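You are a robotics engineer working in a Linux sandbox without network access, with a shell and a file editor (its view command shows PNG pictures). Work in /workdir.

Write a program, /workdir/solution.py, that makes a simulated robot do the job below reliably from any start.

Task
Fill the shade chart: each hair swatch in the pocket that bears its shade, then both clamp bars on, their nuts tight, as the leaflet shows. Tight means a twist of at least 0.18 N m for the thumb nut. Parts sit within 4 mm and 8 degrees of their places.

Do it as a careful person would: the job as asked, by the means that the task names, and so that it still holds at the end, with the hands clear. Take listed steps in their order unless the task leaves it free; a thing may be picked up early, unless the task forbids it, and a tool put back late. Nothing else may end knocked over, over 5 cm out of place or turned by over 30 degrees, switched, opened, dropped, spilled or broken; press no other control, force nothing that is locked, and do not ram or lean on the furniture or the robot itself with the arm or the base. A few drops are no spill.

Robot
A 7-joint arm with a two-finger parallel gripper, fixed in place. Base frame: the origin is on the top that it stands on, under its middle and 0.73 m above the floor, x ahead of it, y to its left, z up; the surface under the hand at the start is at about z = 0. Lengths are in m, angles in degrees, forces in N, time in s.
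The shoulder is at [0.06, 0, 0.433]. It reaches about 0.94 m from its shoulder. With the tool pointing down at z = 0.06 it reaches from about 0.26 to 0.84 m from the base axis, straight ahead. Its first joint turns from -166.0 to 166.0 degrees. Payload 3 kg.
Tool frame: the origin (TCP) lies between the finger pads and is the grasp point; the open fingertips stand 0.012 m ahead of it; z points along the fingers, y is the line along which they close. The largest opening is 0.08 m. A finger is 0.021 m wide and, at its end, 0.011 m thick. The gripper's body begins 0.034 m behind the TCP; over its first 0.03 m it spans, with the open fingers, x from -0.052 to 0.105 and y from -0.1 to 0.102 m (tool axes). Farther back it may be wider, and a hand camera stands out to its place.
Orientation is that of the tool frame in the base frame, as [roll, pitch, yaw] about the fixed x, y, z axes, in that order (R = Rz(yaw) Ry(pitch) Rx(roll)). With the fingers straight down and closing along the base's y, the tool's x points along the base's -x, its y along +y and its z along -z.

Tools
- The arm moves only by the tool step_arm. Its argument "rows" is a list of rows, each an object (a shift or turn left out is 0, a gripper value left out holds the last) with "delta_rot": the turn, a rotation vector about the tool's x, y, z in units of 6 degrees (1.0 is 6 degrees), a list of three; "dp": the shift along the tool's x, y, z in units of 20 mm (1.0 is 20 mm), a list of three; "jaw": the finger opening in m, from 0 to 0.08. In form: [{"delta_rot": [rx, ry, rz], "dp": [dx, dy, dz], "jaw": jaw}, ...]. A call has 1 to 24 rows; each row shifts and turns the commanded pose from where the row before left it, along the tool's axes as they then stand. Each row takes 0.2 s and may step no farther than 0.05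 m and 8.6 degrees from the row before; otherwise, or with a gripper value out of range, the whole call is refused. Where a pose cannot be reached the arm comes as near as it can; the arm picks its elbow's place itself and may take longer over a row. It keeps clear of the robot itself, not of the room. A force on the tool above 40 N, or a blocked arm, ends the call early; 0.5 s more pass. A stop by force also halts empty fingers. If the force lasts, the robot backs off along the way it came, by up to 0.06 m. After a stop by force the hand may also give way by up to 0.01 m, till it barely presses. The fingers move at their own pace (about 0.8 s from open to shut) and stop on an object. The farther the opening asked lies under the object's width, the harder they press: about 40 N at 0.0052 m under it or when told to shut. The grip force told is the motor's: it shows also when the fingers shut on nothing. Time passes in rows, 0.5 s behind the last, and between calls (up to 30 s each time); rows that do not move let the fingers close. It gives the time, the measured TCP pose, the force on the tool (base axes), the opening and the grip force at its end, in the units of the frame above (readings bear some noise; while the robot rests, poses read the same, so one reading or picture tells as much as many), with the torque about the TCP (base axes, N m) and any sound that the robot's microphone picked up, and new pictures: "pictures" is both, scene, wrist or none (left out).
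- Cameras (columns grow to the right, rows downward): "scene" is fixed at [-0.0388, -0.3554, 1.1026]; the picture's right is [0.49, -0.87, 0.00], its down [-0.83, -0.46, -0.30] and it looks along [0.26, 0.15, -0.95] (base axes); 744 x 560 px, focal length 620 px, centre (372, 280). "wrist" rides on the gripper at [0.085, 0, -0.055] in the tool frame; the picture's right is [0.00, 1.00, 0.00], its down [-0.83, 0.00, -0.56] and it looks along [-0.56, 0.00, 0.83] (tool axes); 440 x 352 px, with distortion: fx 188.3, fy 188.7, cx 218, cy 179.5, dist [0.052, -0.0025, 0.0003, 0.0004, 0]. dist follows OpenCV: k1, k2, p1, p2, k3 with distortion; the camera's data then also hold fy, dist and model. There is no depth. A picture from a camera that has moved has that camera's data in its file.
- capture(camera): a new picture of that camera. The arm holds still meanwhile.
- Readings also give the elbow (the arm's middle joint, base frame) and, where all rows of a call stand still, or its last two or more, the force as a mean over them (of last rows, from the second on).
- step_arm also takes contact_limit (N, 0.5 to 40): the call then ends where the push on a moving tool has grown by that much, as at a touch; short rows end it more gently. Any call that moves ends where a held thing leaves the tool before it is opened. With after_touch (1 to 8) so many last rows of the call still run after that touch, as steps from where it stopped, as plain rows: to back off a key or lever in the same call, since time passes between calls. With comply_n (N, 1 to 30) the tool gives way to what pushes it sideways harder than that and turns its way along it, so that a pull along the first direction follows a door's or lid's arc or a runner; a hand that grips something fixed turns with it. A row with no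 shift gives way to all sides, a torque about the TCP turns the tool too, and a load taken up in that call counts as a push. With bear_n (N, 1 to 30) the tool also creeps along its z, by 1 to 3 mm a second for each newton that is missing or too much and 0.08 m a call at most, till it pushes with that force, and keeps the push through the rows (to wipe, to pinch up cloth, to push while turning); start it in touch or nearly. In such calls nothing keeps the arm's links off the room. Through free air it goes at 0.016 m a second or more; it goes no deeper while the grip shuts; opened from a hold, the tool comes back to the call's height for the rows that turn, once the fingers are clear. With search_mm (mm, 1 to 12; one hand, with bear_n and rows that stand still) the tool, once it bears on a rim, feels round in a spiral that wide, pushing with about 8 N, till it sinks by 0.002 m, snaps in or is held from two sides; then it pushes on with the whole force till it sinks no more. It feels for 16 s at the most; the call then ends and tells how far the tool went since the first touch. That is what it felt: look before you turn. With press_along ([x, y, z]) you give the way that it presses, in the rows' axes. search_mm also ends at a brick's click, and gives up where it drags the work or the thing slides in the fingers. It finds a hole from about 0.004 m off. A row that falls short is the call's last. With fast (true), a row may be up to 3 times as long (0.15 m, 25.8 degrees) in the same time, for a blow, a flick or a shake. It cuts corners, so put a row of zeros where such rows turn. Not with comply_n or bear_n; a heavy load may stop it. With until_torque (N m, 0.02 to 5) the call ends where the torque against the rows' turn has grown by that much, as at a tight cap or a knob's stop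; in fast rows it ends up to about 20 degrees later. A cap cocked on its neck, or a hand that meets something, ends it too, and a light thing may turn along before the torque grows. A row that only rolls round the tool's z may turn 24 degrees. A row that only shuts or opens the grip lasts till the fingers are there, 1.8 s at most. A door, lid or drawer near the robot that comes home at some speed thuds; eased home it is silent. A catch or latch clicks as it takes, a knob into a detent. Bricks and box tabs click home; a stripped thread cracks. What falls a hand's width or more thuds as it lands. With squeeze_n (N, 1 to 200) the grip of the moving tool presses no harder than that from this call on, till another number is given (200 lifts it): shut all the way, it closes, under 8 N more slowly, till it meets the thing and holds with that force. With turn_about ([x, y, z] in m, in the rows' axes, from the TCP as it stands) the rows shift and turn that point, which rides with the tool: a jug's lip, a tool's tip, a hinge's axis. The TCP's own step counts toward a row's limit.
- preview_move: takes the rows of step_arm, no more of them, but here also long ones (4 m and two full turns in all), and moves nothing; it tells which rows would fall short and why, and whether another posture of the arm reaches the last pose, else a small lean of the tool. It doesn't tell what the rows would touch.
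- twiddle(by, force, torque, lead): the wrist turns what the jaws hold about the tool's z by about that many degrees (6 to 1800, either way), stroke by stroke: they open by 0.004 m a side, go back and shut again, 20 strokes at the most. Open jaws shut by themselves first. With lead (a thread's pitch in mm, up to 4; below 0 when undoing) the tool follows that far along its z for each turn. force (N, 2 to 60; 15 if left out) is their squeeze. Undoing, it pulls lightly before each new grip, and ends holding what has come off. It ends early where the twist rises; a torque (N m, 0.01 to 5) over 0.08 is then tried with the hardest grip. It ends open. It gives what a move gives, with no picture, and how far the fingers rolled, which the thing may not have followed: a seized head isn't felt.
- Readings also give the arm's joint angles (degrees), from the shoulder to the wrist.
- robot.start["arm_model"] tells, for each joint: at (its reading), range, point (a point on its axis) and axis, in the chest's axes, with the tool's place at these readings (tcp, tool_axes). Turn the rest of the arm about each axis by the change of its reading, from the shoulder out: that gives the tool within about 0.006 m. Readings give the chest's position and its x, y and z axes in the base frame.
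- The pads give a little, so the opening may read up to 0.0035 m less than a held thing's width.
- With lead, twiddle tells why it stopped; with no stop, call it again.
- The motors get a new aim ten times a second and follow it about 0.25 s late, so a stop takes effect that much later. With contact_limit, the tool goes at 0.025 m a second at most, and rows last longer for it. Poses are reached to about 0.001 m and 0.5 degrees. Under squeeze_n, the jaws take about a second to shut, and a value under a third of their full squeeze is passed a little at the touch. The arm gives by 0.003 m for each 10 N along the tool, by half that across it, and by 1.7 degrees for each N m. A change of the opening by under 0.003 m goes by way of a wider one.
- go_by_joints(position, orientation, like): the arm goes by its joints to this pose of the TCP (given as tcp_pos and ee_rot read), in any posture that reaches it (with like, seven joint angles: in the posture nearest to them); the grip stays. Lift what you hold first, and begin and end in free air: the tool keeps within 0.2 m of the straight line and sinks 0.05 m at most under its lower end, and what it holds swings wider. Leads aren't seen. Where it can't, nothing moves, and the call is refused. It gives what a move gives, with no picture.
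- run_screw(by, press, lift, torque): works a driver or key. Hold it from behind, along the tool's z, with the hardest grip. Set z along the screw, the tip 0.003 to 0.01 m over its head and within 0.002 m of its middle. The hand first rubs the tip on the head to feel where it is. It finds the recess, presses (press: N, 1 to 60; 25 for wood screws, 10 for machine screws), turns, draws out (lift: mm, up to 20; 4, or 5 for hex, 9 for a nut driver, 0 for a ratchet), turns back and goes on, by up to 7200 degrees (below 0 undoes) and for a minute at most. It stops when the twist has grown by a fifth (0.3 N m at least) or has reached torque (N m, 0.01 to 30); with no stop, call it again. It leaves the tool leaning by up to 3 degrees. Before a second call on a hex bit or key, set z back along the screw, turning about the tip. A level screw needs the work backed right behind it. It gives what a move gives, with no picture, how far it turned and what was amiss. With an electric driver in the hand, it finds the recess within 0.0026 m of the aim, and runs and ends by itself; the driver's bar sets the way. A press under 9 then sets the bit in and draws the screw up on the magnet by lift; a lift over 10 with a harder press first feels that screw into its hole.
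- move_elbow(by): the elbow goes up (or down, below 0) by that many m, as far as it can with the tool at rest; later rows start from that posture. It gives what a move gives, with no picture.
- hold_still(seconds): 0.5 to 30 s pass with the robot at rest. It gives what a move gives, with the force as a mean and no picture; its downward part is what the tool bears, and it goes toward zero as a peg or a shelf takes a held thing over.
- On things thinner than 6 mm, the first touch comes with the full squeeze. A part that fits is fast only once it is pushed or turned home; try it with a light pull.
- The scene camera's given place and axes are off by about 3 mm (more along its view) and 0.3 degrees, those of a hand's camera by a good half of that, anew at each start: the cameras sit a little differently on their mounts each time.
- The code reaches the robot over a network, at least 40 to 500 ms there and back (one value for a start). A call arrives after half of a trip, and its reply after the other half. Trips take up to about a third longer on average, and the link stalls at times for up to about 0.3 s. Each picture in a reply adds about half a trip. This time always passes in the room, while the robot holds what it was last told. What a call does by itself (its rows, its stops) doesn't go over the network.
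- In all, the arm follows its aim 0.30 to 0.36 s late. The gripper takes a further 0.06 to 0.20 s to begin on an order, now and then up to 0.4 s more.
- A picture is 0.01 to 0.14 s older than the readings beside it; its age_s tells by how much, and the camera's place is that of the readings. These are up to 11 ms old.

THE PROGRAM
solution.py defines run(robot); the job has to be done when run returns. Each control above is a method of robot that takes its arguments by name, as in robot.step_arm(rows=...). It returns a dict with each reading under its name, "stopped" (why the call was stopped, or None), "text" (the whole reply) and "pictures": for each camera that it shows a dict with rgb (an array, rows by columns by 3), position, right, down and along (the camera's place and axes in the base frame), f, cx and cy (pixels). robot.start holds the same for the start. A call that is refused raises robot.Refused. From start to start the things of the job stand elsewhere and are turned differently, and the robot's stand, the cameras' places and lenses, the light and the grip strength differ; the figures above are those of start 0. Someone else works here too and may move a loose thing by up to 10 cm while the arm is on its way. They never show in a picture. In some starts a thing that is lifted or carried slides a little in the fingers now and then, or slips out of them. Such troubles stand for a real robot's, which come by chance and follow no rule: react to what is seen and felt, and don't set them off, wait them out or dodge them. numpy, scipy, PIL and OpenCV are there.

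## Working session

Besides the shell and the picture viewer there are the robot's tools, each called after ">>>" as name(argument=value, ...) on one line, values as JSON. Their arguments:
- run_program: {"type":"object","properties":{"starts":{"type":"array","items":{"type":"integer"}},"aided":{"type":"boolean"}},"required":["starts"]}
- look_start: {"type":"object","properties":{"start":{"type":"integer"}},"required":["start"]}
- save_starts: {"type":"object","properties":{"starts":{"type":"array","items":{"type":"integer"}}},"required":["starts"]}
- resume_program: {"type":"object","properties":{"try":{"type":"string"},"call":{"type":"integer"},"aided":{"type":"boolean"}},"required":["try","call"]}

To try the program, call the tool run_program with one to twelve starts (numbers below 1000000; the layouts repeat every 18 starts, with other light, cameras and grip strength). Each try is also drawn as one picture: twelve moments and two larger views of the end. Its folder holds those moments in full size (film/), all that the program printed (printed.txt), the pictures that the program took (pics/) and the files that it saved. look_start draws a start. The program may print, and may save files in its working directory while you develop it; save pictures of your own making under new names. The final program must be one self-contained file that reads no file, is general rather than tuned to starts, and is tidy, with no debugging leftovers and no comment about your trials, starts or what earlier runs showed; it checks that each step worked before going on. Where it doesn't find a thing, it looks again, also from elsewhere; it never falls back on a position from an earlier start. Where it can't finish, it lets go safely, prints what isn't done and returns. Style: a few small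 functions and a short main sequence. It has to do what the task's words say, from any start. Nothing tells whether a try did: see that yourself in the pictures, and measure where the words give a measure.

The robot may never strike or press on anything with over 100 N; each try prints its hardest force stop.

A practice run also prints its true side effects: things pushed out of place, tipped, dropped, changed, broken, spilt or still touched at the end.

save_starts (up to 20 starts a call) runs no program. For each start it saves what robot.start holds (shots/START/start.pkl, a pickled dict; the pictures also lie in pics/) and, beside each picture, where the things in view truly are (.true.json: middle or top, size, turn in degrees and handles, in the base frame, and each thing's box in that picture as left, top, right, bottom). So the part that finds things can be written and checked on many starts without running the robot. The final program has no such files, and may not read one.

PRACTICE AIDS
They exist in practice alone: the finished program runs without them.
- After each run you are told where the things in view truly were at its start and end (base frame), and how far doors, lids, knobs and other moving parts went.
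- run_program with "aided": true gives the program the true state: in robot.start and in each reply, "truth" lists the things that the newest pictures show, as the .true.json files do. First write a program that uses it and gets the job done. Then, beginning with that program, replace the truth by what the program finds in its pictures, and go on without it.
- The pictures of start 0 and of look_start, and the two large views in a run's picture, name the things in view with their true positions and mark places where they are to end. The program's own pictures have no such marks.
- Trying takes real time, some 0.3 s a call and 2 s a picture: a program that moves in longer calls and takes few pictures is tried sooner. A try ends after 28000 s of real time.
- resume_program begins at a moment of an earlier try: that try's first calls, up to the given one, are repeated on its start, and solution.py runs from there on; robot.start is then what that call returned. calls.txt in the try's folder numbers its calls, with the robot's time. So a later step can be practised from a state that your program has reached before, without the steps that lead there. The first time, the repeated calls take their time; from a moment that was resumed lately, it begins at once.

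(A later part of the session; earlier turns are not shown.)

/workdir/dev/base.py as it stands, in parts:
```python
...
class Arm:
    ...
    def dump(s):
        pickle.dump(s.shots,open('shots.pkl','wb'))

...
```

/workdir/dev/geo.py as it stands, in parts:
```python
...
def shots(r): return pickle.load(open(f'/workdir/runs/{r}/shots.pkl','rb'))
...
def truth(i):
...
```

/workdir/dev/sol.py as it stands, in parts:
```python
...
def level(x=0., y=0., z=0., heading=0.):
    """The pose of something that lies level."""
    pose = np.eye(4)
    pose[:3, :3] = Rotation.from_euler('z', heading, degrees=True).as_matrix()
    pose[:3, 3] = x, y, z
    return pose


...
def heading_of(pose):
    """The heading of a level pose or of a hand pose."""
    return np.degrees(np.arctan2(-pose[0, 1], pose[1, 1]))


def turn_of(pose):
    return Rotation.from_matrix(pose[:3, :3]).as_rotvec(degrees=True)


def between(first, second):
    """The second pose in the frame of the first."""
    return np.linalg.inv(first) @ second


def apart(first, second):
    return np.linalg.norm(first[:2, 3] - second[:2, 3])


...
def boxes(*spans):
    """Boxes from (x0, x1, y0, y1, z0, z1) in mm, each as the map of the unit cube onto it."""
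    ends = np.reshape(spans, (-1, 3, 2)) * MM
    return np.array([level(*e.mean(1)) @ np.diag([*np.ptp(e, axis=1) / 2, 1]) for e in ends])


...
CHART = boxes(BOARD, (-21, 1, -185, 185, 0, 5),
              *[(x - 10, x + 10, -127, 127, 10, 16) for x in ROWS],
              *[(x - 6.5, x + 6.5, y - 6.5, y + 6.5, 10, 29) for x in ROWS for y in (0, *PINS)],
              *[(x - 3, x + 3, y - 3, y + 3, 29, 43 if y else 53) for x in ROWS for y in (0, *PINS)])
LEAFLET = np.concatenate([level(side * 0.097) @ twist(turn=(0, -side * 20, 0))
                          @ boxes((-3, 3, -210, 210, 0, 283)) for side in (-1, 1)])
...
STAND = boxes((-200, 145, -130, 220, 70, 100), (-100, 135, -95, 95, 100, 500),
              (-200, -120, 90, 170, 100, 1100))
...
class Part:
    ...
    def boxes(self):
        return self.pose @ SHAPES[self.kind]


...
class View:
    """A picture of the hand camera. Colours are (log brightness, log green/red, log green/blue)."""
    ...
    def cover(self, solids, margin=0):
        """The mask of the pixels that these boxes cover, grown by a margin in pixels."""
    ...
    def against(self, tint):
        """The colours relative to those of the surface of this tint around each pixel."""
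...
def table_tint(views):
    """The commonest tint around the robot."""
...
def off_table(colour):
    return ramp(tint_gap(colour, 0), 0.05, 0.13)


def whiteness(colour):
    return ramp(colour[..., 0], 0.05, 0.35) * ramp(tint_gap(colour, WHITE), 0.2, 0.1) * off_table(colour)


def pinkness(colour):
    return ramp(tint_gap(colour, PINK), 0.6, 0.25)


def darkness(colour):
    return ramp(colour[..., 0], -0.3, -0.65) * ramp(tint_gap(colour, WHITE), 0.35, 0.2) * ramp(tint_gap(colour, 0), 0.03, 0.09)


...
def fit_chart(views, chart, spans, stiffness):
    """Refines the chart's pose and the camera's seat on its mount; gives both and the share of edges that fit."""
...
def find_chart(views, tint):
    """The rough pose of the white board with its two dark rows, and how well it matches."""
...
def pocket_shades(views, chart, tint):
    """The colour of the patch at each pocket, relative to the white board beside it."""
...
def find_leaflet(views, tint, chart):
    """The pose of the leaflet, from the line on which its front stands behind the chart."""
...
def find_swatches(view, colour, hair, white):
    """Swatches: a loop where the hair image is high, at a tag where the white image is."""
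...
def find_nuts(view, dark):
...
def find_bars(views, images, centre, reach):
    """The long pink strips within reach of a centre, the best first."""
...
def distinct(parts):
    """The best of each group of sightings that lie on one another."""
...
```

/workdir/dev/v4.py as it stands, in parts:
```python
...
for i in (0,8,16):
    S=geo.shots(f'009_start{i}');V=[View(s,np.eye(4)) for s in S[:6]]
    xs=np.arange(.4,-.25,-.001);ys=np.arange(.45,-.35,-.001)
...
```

```bash
cd /workdir/dev; cat > v6.py <<'E'
from sol import *
import geo,time,pickle,sys
np.set_printoptions(precision=2,suppress=True,linewidth=200)
NAMES='black brown gold cream grey orange red pink purple blue teal green'.split()
A=[];B=[]
for i in (0,2,3,8,9,12,15,16,17):
    S=geo.shots(f'009_start{i}');V=[View(s,np.eye(4)) for s in S];T=geo.truth(i)
    tint=table_tint(V[:6]);sc,chart=find_chart(V[:6],tint)
    chart,m,q=fit_chart(V[:6],chart,(.006,.004,.002),1.)
    for v in V: v.mount=m
    chart,m,q=fit_chart(V,chart,(.004,.003,.002,.0015),.3)
    for v in V: v.mount=m
    per=[]
    for v in V[6:]:
        c,_,_=fit_chart([v],chart,(.0015,),1e3);v.mount=m;per.append(between(chart,c)[:2,3]*1e3)
    print(i,chart[:2,3]*1e3,round(heading_of(chart),2),m[:3,3]*1e3,turn_of(m),round(q,2),np.array(per).ravel().round(1))
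    sh=pocket_shades(V,chart,tint)
    lf=find_leaflet(V[:6],tint,chart)
    V=V[:6]
    cols=[v.against(tint) for v in V]
    us=[v.free*(1-v.cover(np.concatenate([chart@CHART,lf@LEAFLET,STAND]),1)) for v in V]
    bars=find_bars(V,[pinkness(c)*u for c,u in zip(cols,us)],(.3,0),.4)
    sw=[];nu=[]
    for v,c,u in zip(V,cols,us):
        u=u*(1-v.cover(np.concatenate([b.boxes() for b in bars])))
        w=whiteness(c)
        sw+=find_swatches(v,c,off_table(c)*(1-w)*u,w*u)
        nu+=find_nuts(v,darkness(c)*u)
    sw=distinct(sw);nu=[p for p in distinct([Part('swatch',s.pose,9) for s in sw]+nu) if p.kind=='nut']
    used=[];row=np.full((12,3),np.nan)
    for k,t in T.items():
        if k=='leaflet': continue
        P=level(*t['centre'][:2],0,t['yaw']+(90 if 'swatch' in k else 0))@level(.028 if 'swatch' in k else 0)
        L=sw if 'swatch' in k else bars if 'bar' in k else nu
        p=min(L,key=lambda p:apart(p.pose,P));e=between(P,p.pose)
        if apart(p.pose,P)>.02: print('   MISSING',k,P[:2,3]);continue
        used.append(p)
        if 'swatch' in k: row[NAMES.index(k.split()[0])]=p.colour
        if apart(p.pose,P)>.005 or p.score<.45 or ('nut' not in k and abs(heading_of(e))>5): print('   ',k,e[:2,3]*1e3,round(heading_of(e)),round(p.score,2))
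    for p in sw+bars+nu:
        if p not in used: print('   FALSE',p.kind,p.pose[:2,3],round(p.score,2),p.colour)
    A.append(sh);B.append(row)
A=np.array(A);B=np.array(B)
for k in range(12): print(NAMES[k].ljust(7),A[:,k].mean(0),A[:,k].std(0),np.nanmean(B[:,k],0),np.nanstd(B[:,k],0))
pickle.dump((A,B),open('shades.pkl','wb'))
E
python v6.py
```

```text
0 [308.81 -92.3 ] -10.37 [1.8  0.41 1.1 ] [-0.05  0.06  0.02] 0.94 [-0.2  0.   0.1  0.1  0.1 -0.2  0.1 -0.1 -0.   0.2 -0.   0. ]
2 [307.46 -92.69] -10.36 [0.54 0.36 2.77] [ 0.02 -0.08  0.13] 0.87 [-0.1 -0.2  0.1  0.2  0.2 -0.1  0.1  0.1  0.  -0.  -0.2  0. ]
    orange hair swatch [-1.6  -0.02] 5 0.64
   FALSE swatch [0.63 0.06] 0.32 [ 0.05 -0.19 -0.03]
3 [309.18 -92.63] -10.39 [ 0.29 -1.08  0.67] [-0.1   0.01  0.1 ] 0.93 [ 0.1 -0.   0.1  0.1  0.3 -0.   0.1  0.2 -0.1 -0.2  0.1  0.1]
    clamp bar[0.26 0.12] [6.27 0.96] -1 0.79
   FALSE swatch [0.64 0.05] 0.33 [ 0.01 -0.18 -0.02]
8 [308.83 -22.09] -10.38 [-0.6  -0.57 -1.21] [-0.2   0.04  0.05] 0.92 [ 0.1  0.1  0.1 -0.1  0.1  0.2  0.2  0.2  0.2 -0.1 -0.2 -0. ]
   FALSE swatch [ 0.36 -0.74] 0.31 [-0.28 -0.22  0.02]
9 [307.29 -23.41] -10.42 [ 1.88 -2.66  1.46] [0.06 0.02 0.13] 0.92 [ 0.  -0.1  0.1  0.1  0.3 -0.1  0.1  0.1 -0.1  0.1  0.2 -0.1]
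   FALSE swatch [ 0.36 -0.74] 0.34 [-0.29 -0.22  0.02]
   FALSE swatch [ 0.71 -0.31] 0.33 [-0.14 -0.16 -0.09]
12 [309.03 -92.38] -10.43 [0.37 1.41 0.69] [-0.14  0.14 -0.03] 0.91 [ 0.  -0.2  0.1  0.   0.3  0.   0.2  0.2  0.  -0.1 -0.1  0.1]
15 [307.24 -94.06] -10.4 [ 0.38 -0.44  2.11] [-0.08  0.1  -0.03] 0.94 [-0.1 -0.1  0.1 -0.   0.2 -0.   0.1  0.1  0.   0.1  0.   0. ]
16 [283.36 153.14] 34.64 [ 0.36 -0.24  2.56] [-0.06  0.05  0.15] 0.92 [-0.2  0.   0.2  0.2  0.2 -0.2  0.1  0.1  0.   0.  -0.2  0. ]
    blue hair swatch [0.15 0.49] 6 0.51
17 [307.4  -92.14] -10.39 [-0.04 -0.19  5.11] [-0.35 -0.08 -0.09] 0.92 [-0.3  0.   0.1 -0.2  0.   0.   0.3  0.   0.   0.1  0.1 -0.1]
black   [-1.49 -0.04 -0.04] [0.03 0.02 0.01] [-0.89 -0.14 -0.09] [0.15 0.01 0.01]
brown   [-1.13 -0.25  0.11] [0.03 0.02 0.01] [-0.79 -0.32  0.02] [0.19 0.04 0.03]
gold    [-0.5  -0.24  0.5 ] [0.02 0.01 0.01] [-0.26 -0.41  0.38] [0.05 0.01 0.02]
cream   [-0.09 -0.04  0.17] [0.01 0.   0.  ] [ 0.13 -0.2   0.12] [0.06 0.01 0.01]
grey    [-0.45  0.01 -0.06] [0.01 0.01 0.  ] [-0.19 -0.13 -0.13] [0.06 0.   0.  ]
orange  [-0.82 -0.67  0.47] [0.01 0.01 0.03] [-0.44 -0.75  0.29] [0.05 0.06 0.05]
red     [-1.   -0.99 -0.07] [0.04 0.05 0.01] [-0.66 -0.99 -0.1 ] [0.06 0.07 0.01]
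pink    [-0.29 -0.64 -0.42] [0.01 0.01 0.01] [-0.06 -0.76 -0.44] [0.08 0.04 0.02]
purple  [-0.73 -0.35 -0.72] [0.02 0.01 0.01] [-0.44 -0.45 -0.72] [0.05 0.03 0.05]
blue    [-0.79  0.3  -0.67] [0.02 0.02 0.02] [-0.63  0.2  -0.71] [0.06 0.03 0.04]
teal    [-0.66  0.88 -0.07] [0.02 0.02 0.  ] [-0.36  0.73 -0.12] [0.05 0.05 0.  ]
green   [-0.7   0.38  0.78] [0.02 0.01 0.02] [-0.37  0.2   0.6 ] [0.05 0.01 0.06]
```

```bash
cd /workdir/dev; ls; cat build.sh; cat src/a_model.py
```

```text
base.py
build.sh
c1.py
c2.py
cal.py
cal0.pkl
cal2.py
charts.pkl
geo.py
m0.png
m1.png
m2.png
mont.py
o.png
ov.py
ov2.py
ov3.py
parts.pkl
s1.png
s2.png
s3.png
shades.pkl
show.py
sol.py
src
tr.py
v1.py
v2.py
v3.py
v4.py
v5.py
v6.py
x1.py
x2.py
x3.py
z0.png
cd /workdir/dev; cat src/*.py > sol.py
"""Fills the hair shade chart: twelve swatches, two clamp bars, two thumb nuts.

Poses are 4 x 4 matrices in the base frame, lengths are in m and angles in degrees. A part's own
frame stands on its underside: in the middle of a swatch's tag with the loop along -x, in the
middle of a bar with x along it, on the axis of a nut. The chart's frame stands on the table
between its two rows, with x away from the robot.
"""
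import itertools
from dataclasses import dataclass

import cv2
import numpy as np
from scipy.ndimage import gaussian_filter1d, map_coordinates, maximum_filter
from scipy.optimize import least_squares, linear_sum_assignment
from scipy.spatial import ConvexHull
from scipy.spatial.transform import Rotation

MM = 0.001


# ---------------------------------------------------------------- poses and boxes

def level(x=0., y=0., z=0., heading=0.):
    """The pose of something that lies level."""
    pose = np.eye(4)
    pose[:3, :3] = Rotation.from_euler('z', heading, degrees=True).as_matrix()
    pose[:3, 3] = x, y, z
    return pose


def twist(shift=(0, 0, 0), turn=(0, 0, 0)):
    """The pose made by a shift and a rotation vector."""
    pose = level(*shift)
    pose[:3, :3] = Rotation.from_rotvec(turn, degrees=True).as_matrix()
    return pose


def hand_pose(x, y, z, heading, lean=0.):
    """Fingers down, the camera looking along the heading, the wrist leaning that way too."""
    return level(x, y, z, heading) @ twist(turn=(0, 180 + lean, 0))


def raised(pose, height):
    return level(z=height) @ pose


def heading_of(pose):
    """The heading of a level pose or of a hand pose."""
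    return np.degrees(np.arctan2(-pose[0, 1], pose[1, 1]))


def turn_of(pose):
    return Rotation.from_matrix(pose[:3, :3]).as_rotvec(degrees=True)


def between(first, second):
    """The second pose in the frame of the first."""
    return np.linalg.inv(first) @ second


def apart(first, second):
    return np.linalg.norm(first[:2, 3] - second[:2, 3])


def wrapped(angle):
    return (angle + 180) % 360 - 180


def placed(pose, points):
    return np.asarray(points) @ pose[:3, :3].T + pose[:3, 3]


def lattice(xs, ys, zs):
    """All points with these coordinates in mm."""
    return np.stack(np.meshgrid(xs, ys, zs, indexing='ij'), -1).reshape(-1, 3) * MM


def boxes(*spans):
    """Boxes from (x0, x1, y0, y1, z0, z1) in mm, each as the map of the unit cube onto it."""
    ends = np.reshape(spans, (-1, 3, 2)) * MM
    return np.array([level(*e.mean(1)) @ np.diag([*np.ptp(e, axis=1) / 2, 1]) for e in ends])


def corners(box):
    return placed(box, list(itertools.product((-1, 1), repeat=3)))


def clearance(first, second):
    """The least gap between two sets of boxes, by separating axes; below 0 they overlap."""
    first, second = first.reshape(-1, 4, 4), second.reshape(-1, 4, 4)
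    radius = [np.linalg.norm(b[:, :3, :3], axis=(1, 2)) for b in (first, second)]
    offset = first[:, None, :3, 3] - second[None, :, :3, 3]
    i, j = np.nonzero(np.linalg.norm(offset, axis=2) < radius[0][:, None] + radius[1] + 0.05)
    if not len(i):
        return 0.05
    a, b = first[i, :3, :3].swapaxes(1, 2), second[j, :3, :3].swapaxes(1, 2)
    axes = np.concatenate([a, b, np.cross(a[:, :, None], b[:, None]).reshape(-1, 9, 3)], 1)
    axes /= np.linalg.norm(axes, axis=2, keepdims=True) + 1e-15
    reach = np.abs(axes @ np.concatenate([a, b], 1).swapaxes(1, 2)).sum(2)
    gaps = np.abs(axes @ offset[i, j, :, None])[..., 0] - reach
    return np.where(reach > 1e-4, gaps, -1).max(1).min()


# ---------------------------------------------------------------- the things of the job

ROWS = (52.5, -52.5)
POCKETS = [(x, y) for x in ROWS for y in (114, 76, 38, -38, -76, -114)]
PINS = (143.5, -143.5)
BOARD = (-128.6, 109.8, -164, 164, 0, 10)
CHART = boxes(BOARD, (-21, 1, -185, 185, 0, 5),
              *[(x - 10, x + 10, -127, 127, 10, 16) for x in ROWS],
              *[(x - 6.5, x + 6.5, y - 6.5, y + 6.5, 10, 29) for x in ROWS for y in (0, *PINS)],
              *[(x - 3, x + 3, y - 3, y + 3, 29, 43 if y else 53) for x in ROWS for y in (0, *PINS)])
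LEAFLET = np.concatenate([level(side * 0.097) @ twist(turn=(0, -side * 20, 0))
                          @ boxes((-3, 3, -210, 210, 0, 283)) for side in (-1, 1)])
SHAPES = {'swatch': boxes((-7, 7, -9, 9, 0, 18), (-25, -7, -7, 7, 0, 13), (-63, -25, -13, 13, 0, 14)),
          'bar': boxes((-153, 153, -8, 8, 0, 12)),
          'nut': boxes((-13, 13, -13, 13, 0, 18))}

SHOULDER = np.array([0.06, 0.])
STAND = boxes((-200, 145, -130, 220, 70, 100), (-100, 135, -95, 95, 100, 500),
              (-200, -120, 90, 170, 100, 1100))
HAND = np.concatenate([boxes((-24, 24, -102, 102, -60, -35), (-34, 34, -102, 102, -160, -60),
                             (-55, 55, -55, 55, -300, -105), (30, 85, -7, 7, -105, -62)),
                       twist((0.085, 0, -0.055), (0, -34, 0)) @ boxes((-13, 13, -13, 13, -25, 1))])


def fingers(opening):
    inner = opening / MM / 2
    return boxes(*[(-10.5, 10.5, *sorted((side * inner, side * (inner + thick))), *reach)
                   for side in (-1, 1) for thick, reach in ((11, (-6, 12)), (17, (-18, -6)), (25, (-34, -18)))])


@dataclass(eq=False)
class Part:
    kind: str
    pose: np.ndarray
    score: float = 0.
    colour: np.ndarray = None

    def boxes(self):
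        return self.pose @ SHAPES[self.kind]
```

```bash
cd /workdir/dev; cat src/b_vision.py
```

```text
# ---------------------------------------------------------------- pictures

WHITE, PINK = np.float32([-0.15, -0.08]), np.float32([-0.8, -0.43])


def tool_pose(reply):
    pose = level(*reply['tcp_pos'])
    pose[:3, :3] = Rotation.from_euler('xyz', reply['ee_rot'], degrees=True).as_matrix()
    return pose


def ramp(values, low, high):
    return np.clip((values - low) / (high - low), 0, 1)


class View:
    """A picture of the hand camera. Colours are (log brightness, log green/red, log green/blue)."""

    def __init__(self, reply, mount):
        self.lens = lens = reply['pictures']['wrist']
        self.tool = tool_pose(reply)
        self.nominal = level(*lens['position'])
        self.nominal[:3, :3] = Rotation.from_matrix(
            np.column_stack([lens['right'], lens['down'], lens['along']])).as_matrix()
        self.mount = mount
        self.rgb = lens['rgb'].astype(np.float32)
        log = np.log(cv2.GaussianBlur(self.rgb, (0, 0), 0.6) + 4)
        self.colour = np.dstack([log.mean(2), log[..., 1] - log[..., 0], log[..., 1] - log[..., 2]])
        self.free = 1 - self.cover(self.tool @ fingers(reply['finger_gap']), 3)
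        self.free[-20:] = 0

    def pixels(self, points):
        """Columns and rows of points of the room; those behind the camera land far outside."""
        x, y, z = np.moveaxis(placed(np.linalg.inv(self.nominal @ self.mount), points), -1, 0)
        z = np.maximum(z, 0.4 * np.hypot(x, y) + 1e-6)
        x, y = x / z, y / z
        k1, k2, p1, p2, k3 = self.lens['dist']
        r = x * x + y * y
        radial = 1 + r * (k1 + r * (k2 + r * k3))
        x, y = (x * radial + 2 * p1 * x * y + p2 * (r + 2 * x * x),
                y * radial + 2 * p2 * x * y + p1 * (r + 2 * y * y))
        return np.stack([self.lens['cx'] + self.lens['f'] * x, self.lens['cy'] + self.lens['fy'] * y], -1)

    def sample(self, image, points):
        """The image's values at a table (rows, columns, 3) of points; 0 outside the picture."""
        return cv2.remap(image, self.pixels(points).astype(np.float32), None, cv2.INTER_LINEAR)

    def cover(self, solids, margin=0):
        """The mask of the pixels that these boxes cover, grown by a margin in pixels."""
        mask = np.zeros(self.rgb.shape[:2], np.uint8)
        steps = np.linspace(-1, 1, 9) / MM
        for box in solids:
            hull = cv2.convexHull(self.pixels(placed(box, lattice(steps, steps, steps))).round().astype(np.int32))
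            cv2.fillConvexPoly(mask, hull, 1)
        return cv2.dilate(mask, np.ones((2 * margin + 1,) * 2, np.uint8)).astype(np.float32)

    def against(self, tint):
        """The colours relative to those of the surface of this tint around each pixel."""
        tinted = self.colour - np.float32([0, *tint])
        tinted[(self.rgb.max(2) > 245) & (self.rgb.min(2) > 150), 1:] = WHITE
        weight = (np.linalg.norm(tinted[..., 1:], axis=2) < 0.05) * self.free

        def spread(image):
            return cv2.GaussianBlur(image, (0, 0), 9) + 0.02 * cv2.blur(image, (121, 121)) + 1e-4 * image.mean()
        tinted[..., 0] -= spread(weight * tinted[..., 0]) / (spread(weight) + 1e-12)
        return tinted


def ground(frame, xs, ys, z):
    """A table of points on a level plane; xs and ys are in m."""
    return placed(frame, np.dstack([*np.meshgrid(xs, ys, indexing='ij'), np.full((len(xs), len(ys)), z)]))


def mosaic(views, images, points):
    """The images laid onto the points, each trusted most right below its camera, and where any shows."""
    total, weights = 0, 1e-12
    for view, image in zip(views, images):
        ray = points - view.nominal[:3, 3]
        weight = (view.sample(view.free, points) > 0.99) * (ray[..., 2] ** 2 / (ray ** 2).sum(2)) ** 4
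        total, weights = total + weight * view.sample(image, points), weights + weight
    return (total / weights).astype(np.float32), weights > 1e-4


def table_tint(views):
    """The commonest tint around the robot."""
    points = ground(level(), np.arange(0, 0.6, 0.005), np.arange(-0.5, 0.5, 0.005), 0)
    maps = [mosaic(views, [view.colour[..., k].copy() for view in views], points) for k in (1, 2)]
    tints = np.column_stack([image[seen] for image, seen in maps])
    tint = np.median(tints, 0)
    for width in (0.1, 0.05, 0.03):
        tint = np.median(tints[np.linalg.norm(tints - tint, axis=1) < width], 0)
    return tint


def tint_gap(colour, tint):
    return np.linalg.norm(colour[..., 1:] - np.float32(tint), axis=-1)


def off_table(colour):
    return ramp(tint_gap(colour, 0), 0.05, 0.13)


def whiteness(colour):
    return ramp(colour[..., 0], 0.05, 0.35) * ramp(tint_gap(colour, WHITE), 0.2, 0.1) * off_table(colour)


def pinkness(colour):
    return ramp(tint_gap(colour, PINK), 0.6, 0.25)


def darkness(colour):
    return ramp(colour[..., 0], -0.3, -0.65) * ramp(tint_gap(colour, WHITE), 0.35, 0.2) * ramp(tint_gap(colour, 0), 0.03, 0.09)


def match_level(views, images, template, size, z, headings, centre, reach, cell):
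    """Yields (score, pose) of the best place for each heading of a template(x, y) on a plane."""
    xs, ys = (np.arange(-s, s + cell / 2, cell) for s in size)
    pattern = template(*np.meshgrid(xs / MM, ys / MM, indexing='ij')).astype(np.float32)
    span = np.arange(-reach - max(size), reach + max(size), cell)
    image, _ = mosaic(views, images, ground(level(*centre), span, span, z))
    for heading in headings:
        turn = cv2.getRotationMatrix2D((-span[0] / cell,) * 2, -heading, 1)
        scores = cv2.matchTemplate(cv2.warpAffine(image, turn, image.shape), pattern, cv2.TM_CCORR)
        i, j = np.unravel_index(scores.argmax(), scores.shape)
        yield scores[i, j] / pattern[pattern > 0].sum(), level(*centre, 0, heading) @ level(span[i] + size[0], span[j] + size[1])


# ---------------------------------------------------------------- fitting models to edges

def find_edges(view, image, points, tangents, brighter, span, least):
    """Looks across each model edge for the steepest rise of the image toward its brighter side.

    Gives the points whose edge was found, the pixels found and the edges' normals in the picture.
    """
    pixel = view.pixels(points)
    along, across = (view.pixels(points + 1e-4 * way) - pixel for way in (tangents, brighter))
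    normal = along[:, ::-1] * (1, -1) / (np.linalg.norm(along, axis=1, keepdims=True) + 1e-12)
    scale = (normal * across).sum(1, keepdims=True) / 1e-4
    normal *= np.sign(scale)
    steps = np.arange(-16, 16.1, 0.25)
    line = pixel[:, None] + steps[:, None] * normal[:, None]
    where = [line[..., 1], line[..., 0]]
    rise = gaussian_filter1d(map_coordinates(image, where, order=1, mode='nearest'), 2.5, order=1) * 4
    rise[(np.abs(steps) > np.maximum(1.5, span * np.abs(scale))) | (map_coordinates(view.free, where, order=1) < 0.99)] = 0
    best = rise.argmax(1).clip(1, len(steps) - 2)
    left, peak, right = (rise[np.arange(len(best)), best + k] for k in (-1, 0, 1))
    found = (peak > least) & (left > 0) & (right > 0)
    offset = steps[best] + 0.125 * (left - right) / np.minimum(left - 2 * peak + right, -1e-9)
    return found, (pixel + offset[:, None] * normal)[found], normal[found]


def chart_edges():
    """Points on the outlines of the board and of its colour patches, with the way to the white side."""
    x0, x1, y0, y1, _, z = BOARD
    edges = [(lattice([x0], np.linspace(y0 + 4, y1 - 4, 20), [z]), (1, 0, 0)),
             (lattice([x1], np.linspace(y0 + 4, y1 - 4, 20), [z]), (-1, 0, 0))]
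    edges += [(lattice([-110, -100, -90, -80, 15, 25, 75, 85, 95, 105], [y], [z]), (0, -np.sign(y), 0)) for y in (y0, y1)]
    for x, y in POCKETS:
        edges.append((lattice([x + 24], y + np.linspace(-11, 11, 5), [z]), (1, 0, 0)))
        edges += [(lattice([x + 18, x + 21], [y + 15 * side], [z]), (0, side, 0)) for side in (-1, 1)]
    return (np.concatenate([points for points, _ in edges]),
            np.concatenate([np.tile(way, (len(points), 1)) for points, way in edges]))


def fit_chart(views, chart, spans, stiffness):
    """Refines the chart's pose and the camera's seat on its mount; gives both and the share of edges that fit."""
    points, white = chart_edges()
    mount = views[0].mount

    def poses(x):
        return chart @ level(x[0] * MM, x[1] * MM, 0, x[2]), mount @ twist(x[3:6] * MM, x[6:])

    def misfit(x):
        pose, seat = poses(x)
        errors = []
        for view, (found, pixel, normal) in zip(views, seen):
            view.mount = seat
            errors.append(((view.pixels(placed(pose, points[found])) - pixel) * normal).sum(1))
        return np.concatenate(errors + [stiffness * x[3:6] / 2, stiffness * x[6:] / 0.2])

    x = np.zeros(9)
    for span in spans:
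        pose = poses(x)[0]
        way = white @ pose[:3, :3].T
        seen = [find_edges(view, view.rgb.min(2), placed(pose, points), np.cross(way, (0, 0, 1)), way, span, 6)
                for view in views]
        x = least_squares(misfit, x, loss='cauchy', f_scale=0.3).x
    errors = np.abs(misfit(x)[:-6])
    return *poses(x), (errors < 0.5).sum() / max(len(errors), 100)


def find_chart(views, tint):
    """The rough pose of the white board with its two dark rows, and how well it matches."""
    def template(x, y):
        board = (x > BOARD[0]) & (x < BOARD[1]) & (y > BOARD[2]) & (y < BOARD[3])
        dark = np.any([(np.abs(x - px - 8) < 16) & (np.abs(y - py) < 15) for px, py in POCKETS], axis=0)
        return np.where(board, np.where(dark, -1., 1.), -2.)
    images = [whiteness(view.against(tint)) for view in views]
    return max(match_level(views, images, template, (0.148, 0.184), 0.01, range(-90, 91, 2), (0.3, 0), 0.3, 0.004),
               key=lambda match: match[0])


def pocket_shades(views, chart, tint):
    """The colour of the patch at each pocket, relative to the white board beside it."""
    shades = []
    for x, y in POCKETS:
        patch = placed(chart, lattice([x + 19, x + 20.5], np.linspace(y - 9, y + 9, 5), [10]))[None]
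        board = placed(chart, lattice([x + 42, x - 25], np.linspace(y - 9, y + 9, 5), [10]))[None]
        readings = [np.median(view.sample(view.colour, patch)[0], 0) - np.median(view.sample(view.colour, board)[0], 0)
                    for view in views if min(view.sample(view.free, p).min() for p in (patch, board)) > 0.99]
        shades.append(np.median(readings, 0))
    return np.array(shades)


def find_leaflet(views, tint, chart):
    """The pose of the leaflet, from the line on which its front stands behind the chart."""
    def template(x, y):
        return np.where((x > 0) & (np.abs(y) < 210), 1., -1.)
    images = [off_table(view.against(tint)) for view in views]
    headings = heading_of(chart) + np.arange(-30, 31, 2)
    _, foot = max(match_level(views, images, template, (0.016, 0.232), 0, headings, (chart @ level(0.2))[:2, 3], 0.1, 0.004),
                  key=lambda match: match[0])
    return foot @ level(0.097)


# ---------------------------------------------------------------- finding the loose parts

def mirrored(half, z):
    return np.array([(x, side * y, z) for x, y in half for side in (-1, 1)]) * MM


def ring(radius, z, count=12):
    angles = np.arange(count) * 2 * np.pi / count
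    return np.column_stack([radius * np.cos(angles), radius * np.sin(angles), np.full(count, z)]) * MM


LOOP = mirrored([(-20, 4), (-26, 5.5), (-32, 7), (-38, 8.3), (-44, 9), (-50, 8.3), (-55, 6), (-58, 2)], 9)
BY_LOOP = mirrored([(-17, 11), (-25, 14), (-33, 16.5), (-42, 18), (-51, 17.5), (-59, 14.5), (-65, 9), (-68, 3), (-44, 0)], 8)
TAG = lattice([-5.5, 0, 5.5], [-7.5, -4, 0, 4, 7.5], [18])
BY_TAG = np.concatenate([lattice([10], [-7, 0, 7], [18]), lattice([-4, 4], [-13, 13], [16])])


def spread_out(places, points):
    """The points of a model at each of several places (x, y, heading)."""
    cos, sin = np.cos(np.radians(places[:, 2:])), np.sin(np.radians(places[:, 2:]))
    return np.dstack([places[:, :1] + cos * points[:, 0] - sin * points[:, 1],
                      places[:, 1:2] + sin * points[:, 0] + cos * points[:, 1], 0 * cos + points[:, 2]])


def climb(score, place, steps):
    """Moves a place (x, y, heading) uphill on a score, in ever finer steps."""
    moves = np.array(list(itertools.product((0, -1, 1, -2, 2), repeat=3))) * steps
    for scale in (1, 1, 0.5, 0.25, 0.1):
        scores = score(place + scale * moves)
        place = place + scale * moves[scores.argmax()]
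    return scores.max(), place


def spots(view, image, z, size):
    """The places on a level plane where the image has a bright spot of about this size."""
    span = np.arange(-1.5, 1.5, 0.006) * view.nominal[2, 3]
    points = ground(level(*view.nominal[:2, 3]), span, span, z)
    plan, blur = view.sample(image, points), size / 3 / (span[1] - span[0])
    plan = cv2.GaussianBlur(plan, (0, 0), blur) - cv2.GaussianBlur(plan, (0, 0), 3 * blur)
    return points[(plan == maximum_filter(plan, 9)) & (plan > 0.26)][:, :2]


def steepness(view, pose):
    """1 for a thing right below the camera, less for one that is seen at a slant."""
    ray = view.nominal[:3, 3] - pose[:3, 3]
    return ray[2] / np.linalg.norm(ray)


def find_swatches(view, colour, hair, white):
    """Swatches: a loop where the hair image is high, at a tag where the white image is."""
    def score(places):
        loop, by_loop, tag, by_tag = (view.sample(image, spread_out(places, points)).mean(1) for image, points in
                                      ((hair, LOOP), (hair, BY_LOOP), (white, TAG), (white, BY_TAG)))
        return np.maximum(loop - 0.7 * by_loop, 0) * np.sqrt(np.maximum(tag - 0.4 * by_tag, 0))

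    found, headings = [], np.arange(0, 360, 6)
    for image, z, size, lever in ((white, 0.016, 0.016, 0), (hair, 0.009, 0.03, 0.042)):
        for x, y in spots(view, image, z, size):
            places = np.column_stack([x + lever * np.cos(np.radians(headings)), y + lever * np.sin(np.radians(headings)), headings])
            scores = score(places)
            if scores.max() > 0.15:
                best, (x, y, heading) = climb(score, places[scores.argmax()], (0.0015, 0.0015, 2.5))
                pose = level(x, y, 0, heading)
                if best > 0.45 and view.sample(view.free, placed(pose, [*BY_TAG, *BY_LOOP])[None]).mean() > 0.85:
                    shade = np.median(view.sample(colour, placed(pose, LOOP)[None])[0], 0)
                    found.append(Part('swatch', pose, best * steepness(view, pose), shade))
    return found


def find_nuts(view, dark):
    inside = np.concatenate([ring(5, 18), ring(10, 18), ring(10, 9)])

    def score(places):
        return (view.sample(dark, spread_out(places, inside)).mean(1)
                - view.sample(dark, spread_out(places, around)).mean(1))

    found = []
    for x, y in spots(view, dark, 0.012, 0.024):
        toward = view.nominal[:2, 3] - (x, y)
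        around = ring(17, 0, 24)
        around[:, 2] = np.where(around[:, :2] @ toward > 0, 0, 0.018)
        best, (x, y, _) = climb(score, np.array([x, y, 0]), (0.0015, 0.0015, 0))
        pose = level(x, y)
        if best > 0.65 and view.sample(view.free, placed(pose, around)[None]).min() > 0.99:
            found.append(Part('nut', pose, best * steepness(view, pose)))
    return found


def find_bars(views, images, centre, reach):
    """The long pink strips within reach of a centre, the best first."""
    def template(x, y):
        return np.where((np.abs(x) < 153) & (np.abs(y) < 8), 1., np.where(np.abs(x) < 153, -0.3, -2.))
    matches = match_level(views, images, template, (0.162, 0.018), 0.01, np.arange(-90, 90, 1.5), centre, reach, 0.003)
    score, pose = max(matches, key=lambda match: match[0])
    if score < 0.5:
        return []
    bar = Part('bar', pose, score)
    return [bar] + find_bars(views, [image * (1 - view.cover(bar.boxes(), 3)) for view, image in zip(views, images)], centre, reach)


def distinct(parts):
    """The best of each group of sightings that lie on one another."""
    kept = []
    for part in sorted(parts, key=lambda part: -part.score):
        if all(clearance(part.boxes(), other.boxes()) > -0.007 for other in kept):
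            kept.append(part)
    return kept
```

```bash
cd /workdir/dev; cat src/c_motion.py; cat x2.py; cat v6.py; cat geo.py
```

```text
# ---------------------------------------------------------------- moving

class Setback(Exception):
    """A step did not come off; the text says what was seen or felt."""


def polar(pose, roll=45.):
    """A hand pose as (azimuth, radius, height, roll, lean), its roll within half a turn of the one given."""
    x, y = pose[:2, 3] - SHOULDER
    azimuth, heading = np.degrees(np.arctan2(y, x)), heading_of(pose)
    forward, _, up = level(heading=-heading)[:3, :3] @ pose[:3, 2]
    return np.array([azimuth, np.hypot(x, y), pose[2, 3], roll + wrapped(heading - azimuth - roll),
                     np.degrees(np.arctan2(-forward, -up))])


def from_polar(azimuth, radius, z, roll, lean):
    x, y = SHOULDER + radius * np.array([np.cos(np.radians(azimuth)), np.sin(np.radians(azimuth))])
    return hand_pose(x, y, z, azimuth + roll, lean)


def sweep(stations):
    """The poses of a move round the shoulder through polar stations, easing in and out."""
    stations = np.array(stations)
    legs = np.diff(stations, axis=0)
    arc = np.radians(legs[:, 0]) * np.maximum(stations[1:, 1], stations[:-1, 1])
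    rows = np.maximum(np.linalg.norm([arc, legs[:, 1], legs[:, 2]], axis=0) / 0.04,
                      np.hypot(legs[:, 0] + legs[:, 3], legs[:, 4]) / 8) + 1e-6
    marks = np.r_[0, np.cumsum(rows)]
    pace = np.r_[0.5, np.ones(max(0, int(np.ceil(marks[-1] - 1.1)))), 0.5, 0.1]
    times = np.cumsum(pace) / pace.sum() * marks[-1]
    return [from_polar(*(np.interp(t, marks, column) for column in stations.T)) for t in times]


def line(start, goal, stride):
    """The poses of a straight move."""
    step = between(start, goal)
    count = int(max(np.linalg.norm(step[:3, 3]) / stride, np.linalg.norm(turn_of(step)) / 8) + 1 - 1e-6)
    return [start @ twist(step[:3, 3] * k / count, turn_of(step) * k / count) for k in range(1, count + 1)] or [goal]


class Arm:
    """Keeps track of the commanded pose, so that moves can be given as poses in the base frame."""

    def __init__(self, robot):
        self.robot = robot
        self.take(robot.start)

    def take(self, reply, aim=None):
        self.reply, self.pose, self.gap = reply, tool_pose(reply), reply['finger_gap']
        self.aim = self.pose if aim is None else aim

    def rows(self, poses):
        steps = [between(first, second) for first, second in zip([self.aim, *poses], poses)]
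        return [{'dp': (step[:3, 3] / 0.02).tolist(), 'delta_rot': (turn_of(step) / 6).tolist()} for step in steps]

    def follow(self, poses, jaw=None, picture=False, **options):
        """Runs through the poses; tells whether the hand got to the last one."""
        for first in range(0, len(poses), 24):
            part = poses[first:first + 24]
            rows = self.rows(part)
            if jaw is not None:
                rows[0]['jaw'] = float(jaw)
            if picture and first + 24 >= len(poses):
                options['pictures'] = 'wrist'
            reply = self.robot.step_arm(rows=rows, **options)
            error = between(part[-1], tool_pose(reply))
            arrived = not (reply['stopped'] or any('out of reach' in key for key in reply)
                           or np.linalg.norm(error[:3, 3]) > 0.012 or np.linalg.norm(turn_of(error)) > 4)
            self.take(reply, part[-1] if arrived else None)
            if not arrived:
                return False
        return True

    def reaches(self, poses):
        """Whether the arm could run through the poses."""
        stride = len(poses) // 23 + 1
        reply = self.robot.preview_move(rows=self.rows(poses[::-stride][::-1]))
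        return 'every row is in reach' in reply['text']

    def station(self):
        return polar(self.aim, -self.reply['joint angles'][6])

    def grip(self, opening, picture=False):
        self.follow([self.aim] * 2, opening, picture)

    def trim(self, goal, within=0.00025):
        """Shifts the hand till it reads the goal's x and y; the small error of its turn stays."""
        for _ in range(4):
            error = goal[:3, 3] - self.pose[:3, 3]
            if np.linalg.norm(error[:2]) < within:
                break
            self.aim = level(*-error) @ self.aim
            self.follow([level(*error) @ self.aim] * 2)
        self.aim = self.aim.copy()
        self.aim[:3, 3] = self.pose[:3, 3]


def routes(start, goal):
    """Ways between two polar stations: the direct one, then by ever higher arcs round the robot."""
    yield sweep([start, goal])
    for z, radius in itertools.product((0.1, 0.16, 0.24, 0.33), (0.31, 0.26, 0.36)):
        for share in (0.25, 0.):
            first, second = start + share * (goal - start), goal + share * (start - goal)
            first[1:3] = second[1:3] = radius, z
            yield sweep([start, first, second, goal])


import pickle
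LOG=[]
def say(a,*t):
    r=a.reply
    print(*t,'|',np.round(a.pose[:3,3]*1e3,1),'err',np.round((a.pose[:3,3]-a.aim[:3,3])*1e3,1),np.round(turn_of(between(a.aim,a.pose)),1),'F',r['wrist_force'],'gap',a.gap,r['stopped'],'t',r['clock'],'q',np.round(r['joint angles']).astype(int),flush=True)
def go(a,goal,jaw=None,picture=False):
    ok=a.follow(sweep([a.station(),polar(goal)])+([goal] if picture else []),jaw,picture)
    if picture: LOG.append(a.reply)
    say(a,'go',ok)
def run(robot):
    a=Arm(robot);np.set_printoptions(suppress=True,precision=3,linewidth=200)
    try:
        s=a.station();s[2]=max(s[2],.31);a.follow(sweep([a.station(),s]),0)
        order=[-80,-48,-16,16,48,80]
        if s[0]>0: order=order[::-1]
        for az in order: go(a,from_polar(az,.42,.31,0,25),picture=True)
        V=[View(r,np.eye(4)) for r in LOG];tint=table_tint(V);sc,chart=find_chart(V,tint)
        chart,m,q=fit_chart(V,chart,(.006,.004,.002),1.)
        go(a,raised(chart@hand_pose(.03,0,0,0,20),.31))
        for x,y,z,h,l in ((.06,0,.17,0,20),(0,.08,.1,90,15),(0,-.08,.1,-90,15),(.05,-.07,.08,0,15),(.05,.07,.08,0,15),(-.03,0,.09,0,15)):
            go(a,chart@hand_pose(x,y,z,h,l),picture=True)
        T={}
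        for r in LOG:
            for t in r['truth']: T[t['name']+str(t['centre'][:2])]=t
        go(a,chart@hand_pose(0.02,0,.1,0,15))
        def test(G):
            H=raised(G,.1-G[2,3]);w=polar(H)[3]
            if not -112<w<200: return '-'
            return 'Y' if a.reaches(sweep([a.station(),polar(raised(H,.04))])[::2]+[H,raised(G,.03),G]) else 'n'
        for k,t in T.items():
            if 'swatch' in k:
                P=level(*t['centre'][:2],0,t['yaw']+90)@level(.028)
                if polar(P@hand_pose(0,0,0,0))[1]>.36: continue
                print(k[:6],P[:2,3],round(heading_of(P)),[''.join(test(P@hand_pose(0,0,.023,f,l)) for l in (0,15,22,30,38)) for f in (0,180)],[round(1e3*clearance(P@hand_pose(0,0,.023,0,l)@HAND,STAND)) for l in (0,15,22,30,38)])
        for x,y in POCKETS[6:]:
            print((x,y),[''.join(test(chart@hand_pose(x*MM,y*MM,.031,f,l)) for l in (0,10,15,20,25,30)) for f in (0,180)],[round(1e3*clearance(chart@hand_pose(x*MM,y*MM,.031,0,l)@HAND,STAND)) for l in (0,10,15,20,25,30)])
        print('stud',''.join(test(chart@hand_pose(-.0525,0,.055,h,0)) for h in range(-120,200,20)))
    finally:
        pickle.dump(LOG,open('shots.pkl','wb'))
from sol import *
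import geo,time,pickle,sys
np.set_printoptions(precision=2,suppress=True,linewidth=200)
NAMES='black brown gold cream grey orange red pink purple blue teal green'.split()
A=[];B=[]
for i in (0,2,3,8,9,12,15,16,17):
    S=geo.shots(f'009_start{i}');V=[View(s,np.eye(4)) for s in S];T=geo.truth(i)
    tint=table_tint(V[:6]);sc,chart=find_chart(V[:6],tint)
    chart,m,q=fit_chart(V[:6],chart,(.006,.004,.002),1.)
    for v in V: v.mount=m
    chart,m,q=fit_chart(V,chart,(.004,.003,.002,.0015),.3)
    for v in V: v.mount=m
    per=[]
    for v in V[6:]:
        c,_,_=fit_chart([v],chart,(.0015,),1e3);v.mount=m;per.append(between(chart,c)[:2,3]*1e3)
    print(i,chart[:2,3]*1e3,round(heading_of(chart),2),m[:3,3]*1e3,turn_of(m),round(q,2),np.array(per).ravel().round(1))
    sh=pocket_shades(V,chart,tint)
    lf=find_leaflet(V[:6],tint,chart)
    V=V[:6]
    cols=[v.against(tint) for v in V]
    us=[v.free*(1-v.cover(np.concatenate([chart@CHART,lf@LEAFLET,STAND]),1)) for v in V]
    bars=find_bars(V,[pinkness(c)*u for c,u in zip(cols,us)],(.3,0),.4)
    sw=[];nu=[]
    for v,c,u in zip(V,cols,us):
        u=u*(1-v.cover(np.concatenate([b.boxes() for b in bars])))
        w=whiteness(c)
        sw+=find_swatches(v,c,off_table(c)*(1-w)*u,w*u)
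        nu+=find_nuts(v,darkness(c)*u)
    sw=distinct(sw);nu=[p for p in distinct([Part('swatch',s.pose,9) for s in sw]+nu) if p.kind=='nut']
    used=[];row=np.full((12,3),np.nan)
    for k,t in T.items():
        if k=='leaflet': continue
        P=level(*t['centre'][:2],0,t['yaw']+(90 if 'swatch' in k else 0))@level(.028 if 'swatch' in k else 0)
        L=sw if 'swatch' in k else bars if 'bar' in k else nu
        p=min(L,key=lambda p:apart(p.pose,P));e=between(P,p.pose)
        if apart(p.pose,P)>.02: print('   MISSING',k,P[:2,3]);continue
        used.append(p)
        if 'swatch' in k: row[NAMES.index(k.split()[0])]=p.colour
        if apart(p.pose,P)>.005 or p.score<.45 or ('nut' not in k and abs(heading_of(e))>5): print('   ',k,e[:2,3]*1e3,round(heading_of(e)),round(p.score,2))
    for p in sw+bars+nu:
        if p not in used: print('   FALSE',p.kind,p.pose[:2,3],round(p.score,2),p.colour)
    A.append(sh);B.append(row)
A=np.array(A);B=np.array(B)
for k in range(12): print(NAMES[k].ljust(7),A[:,k].mean(0),A[:,k].std(0),np.nanmean(B[:,k],0),np.nanstd(B[:,k],0))
pickle.dump((A,B),open('shades.pkl','wb'))
import numpy as np,cv2,pickle,json
def project(cam,P):
    P=np.asarray(P,float)-cam['position']
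    z=P@cam['along'];x=P@cam['right']/z;y=P@cam['down']/z
    if 'dist' in cam and cam['dist'] is not None:
        k1,k2,p1,p2,k3=cam['dist'];r2=x*x+y*y;g=1+k1*r2+k2*r2*r2+k3*r2**3
        x,y=x*g+2*p1*x*y+p2*(r2+2*x*x),y*g+p1*(r2+2*y*y)+2*p2*x*y
    return np.stack([cam['cx']+cam['f']*x,cam['cy']+cam.get('fy',cam['f'])*y],-1)
def ortho(cam,x0,x1,y0,y1,z,res):
    xs=np.arange(x1,x0,-res);ys=np.arange(y1,y0,-res)
    X,Y=np.meshgrid(xs,ys,indexing='ij')
    uv=project(cam,np.stack([X,Y,np.full_like(X,z)],-1)).astype(np.float32)
    return cv2.remap(cam['rgb'],uv[...,0],uv[...,1],cv2.INTER_CUBIC)
def start(i): return pickle.load(open(f'/workdir/shots/{i}/start.pkl','rb'))
def save(n,im): cv2.imwrite('/workdir/dev/'+n+'.png',im[:,:,::-1] if im.ndim==3 else im)
def shots(r): return pickle.load(open(f'/workdir/runs/{r}/shots.pkl','rb'))
def orthof(cam,c,h,u0,u1,v0,v1,z,res):
    """u: along heading (up in the picture), v: to the left"""
    us=np.arange(u1,u0,-res);vs=np.arange(v1,v0,-res)
    U,V=np.meshgrid(us,vs,indexing='ij');a=np.radians(h)
    X=c[0]+U*np.cos(a)-V*np.sin(a);Y=c[1]+U*np.sin(a)+V*np.cos(a)
    uv=project(cam,np.stack([X,Y,np.full_like(X,z)],-1)).astype(np.float32)
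    return cv2.remap(cam['rgb'],uv[...,0],uv[...,1],cv2.INTER_CUBIC)
def grid(im,u1,v1,res,step=0.01):
    im=im.copy()
    for k in range(-40,41):
        r=int(round((u1-k*step)/res));c=int(round((v1-k*step)/res))
        if 0<=r<im.shape[0]:
            im[r,::4]=(0,0,255);cv2.putText(im,str(int(round(k*step*1000))),(0,r),0,0.4,(0,0,255))
        if 0<=c<im.shape[1]:
            im[::4,c]=(0,0,255);cv2.putText(im,str(int(round(k*step*1000))),(c,10),0,0.4,(0,0,255))
    return im
def survey(i): return shots(f'007_start{i}' if i<9 else f'008_start{i}')
def truth(i):
    T={}
    for s in survey(i):
        for t in s['truth']:
            k=t['name']
            if k in('clamp bar','thumb nut'): k=k+str(np.round(t['centre'][:2],2))
            T[k]=t
    return T
```

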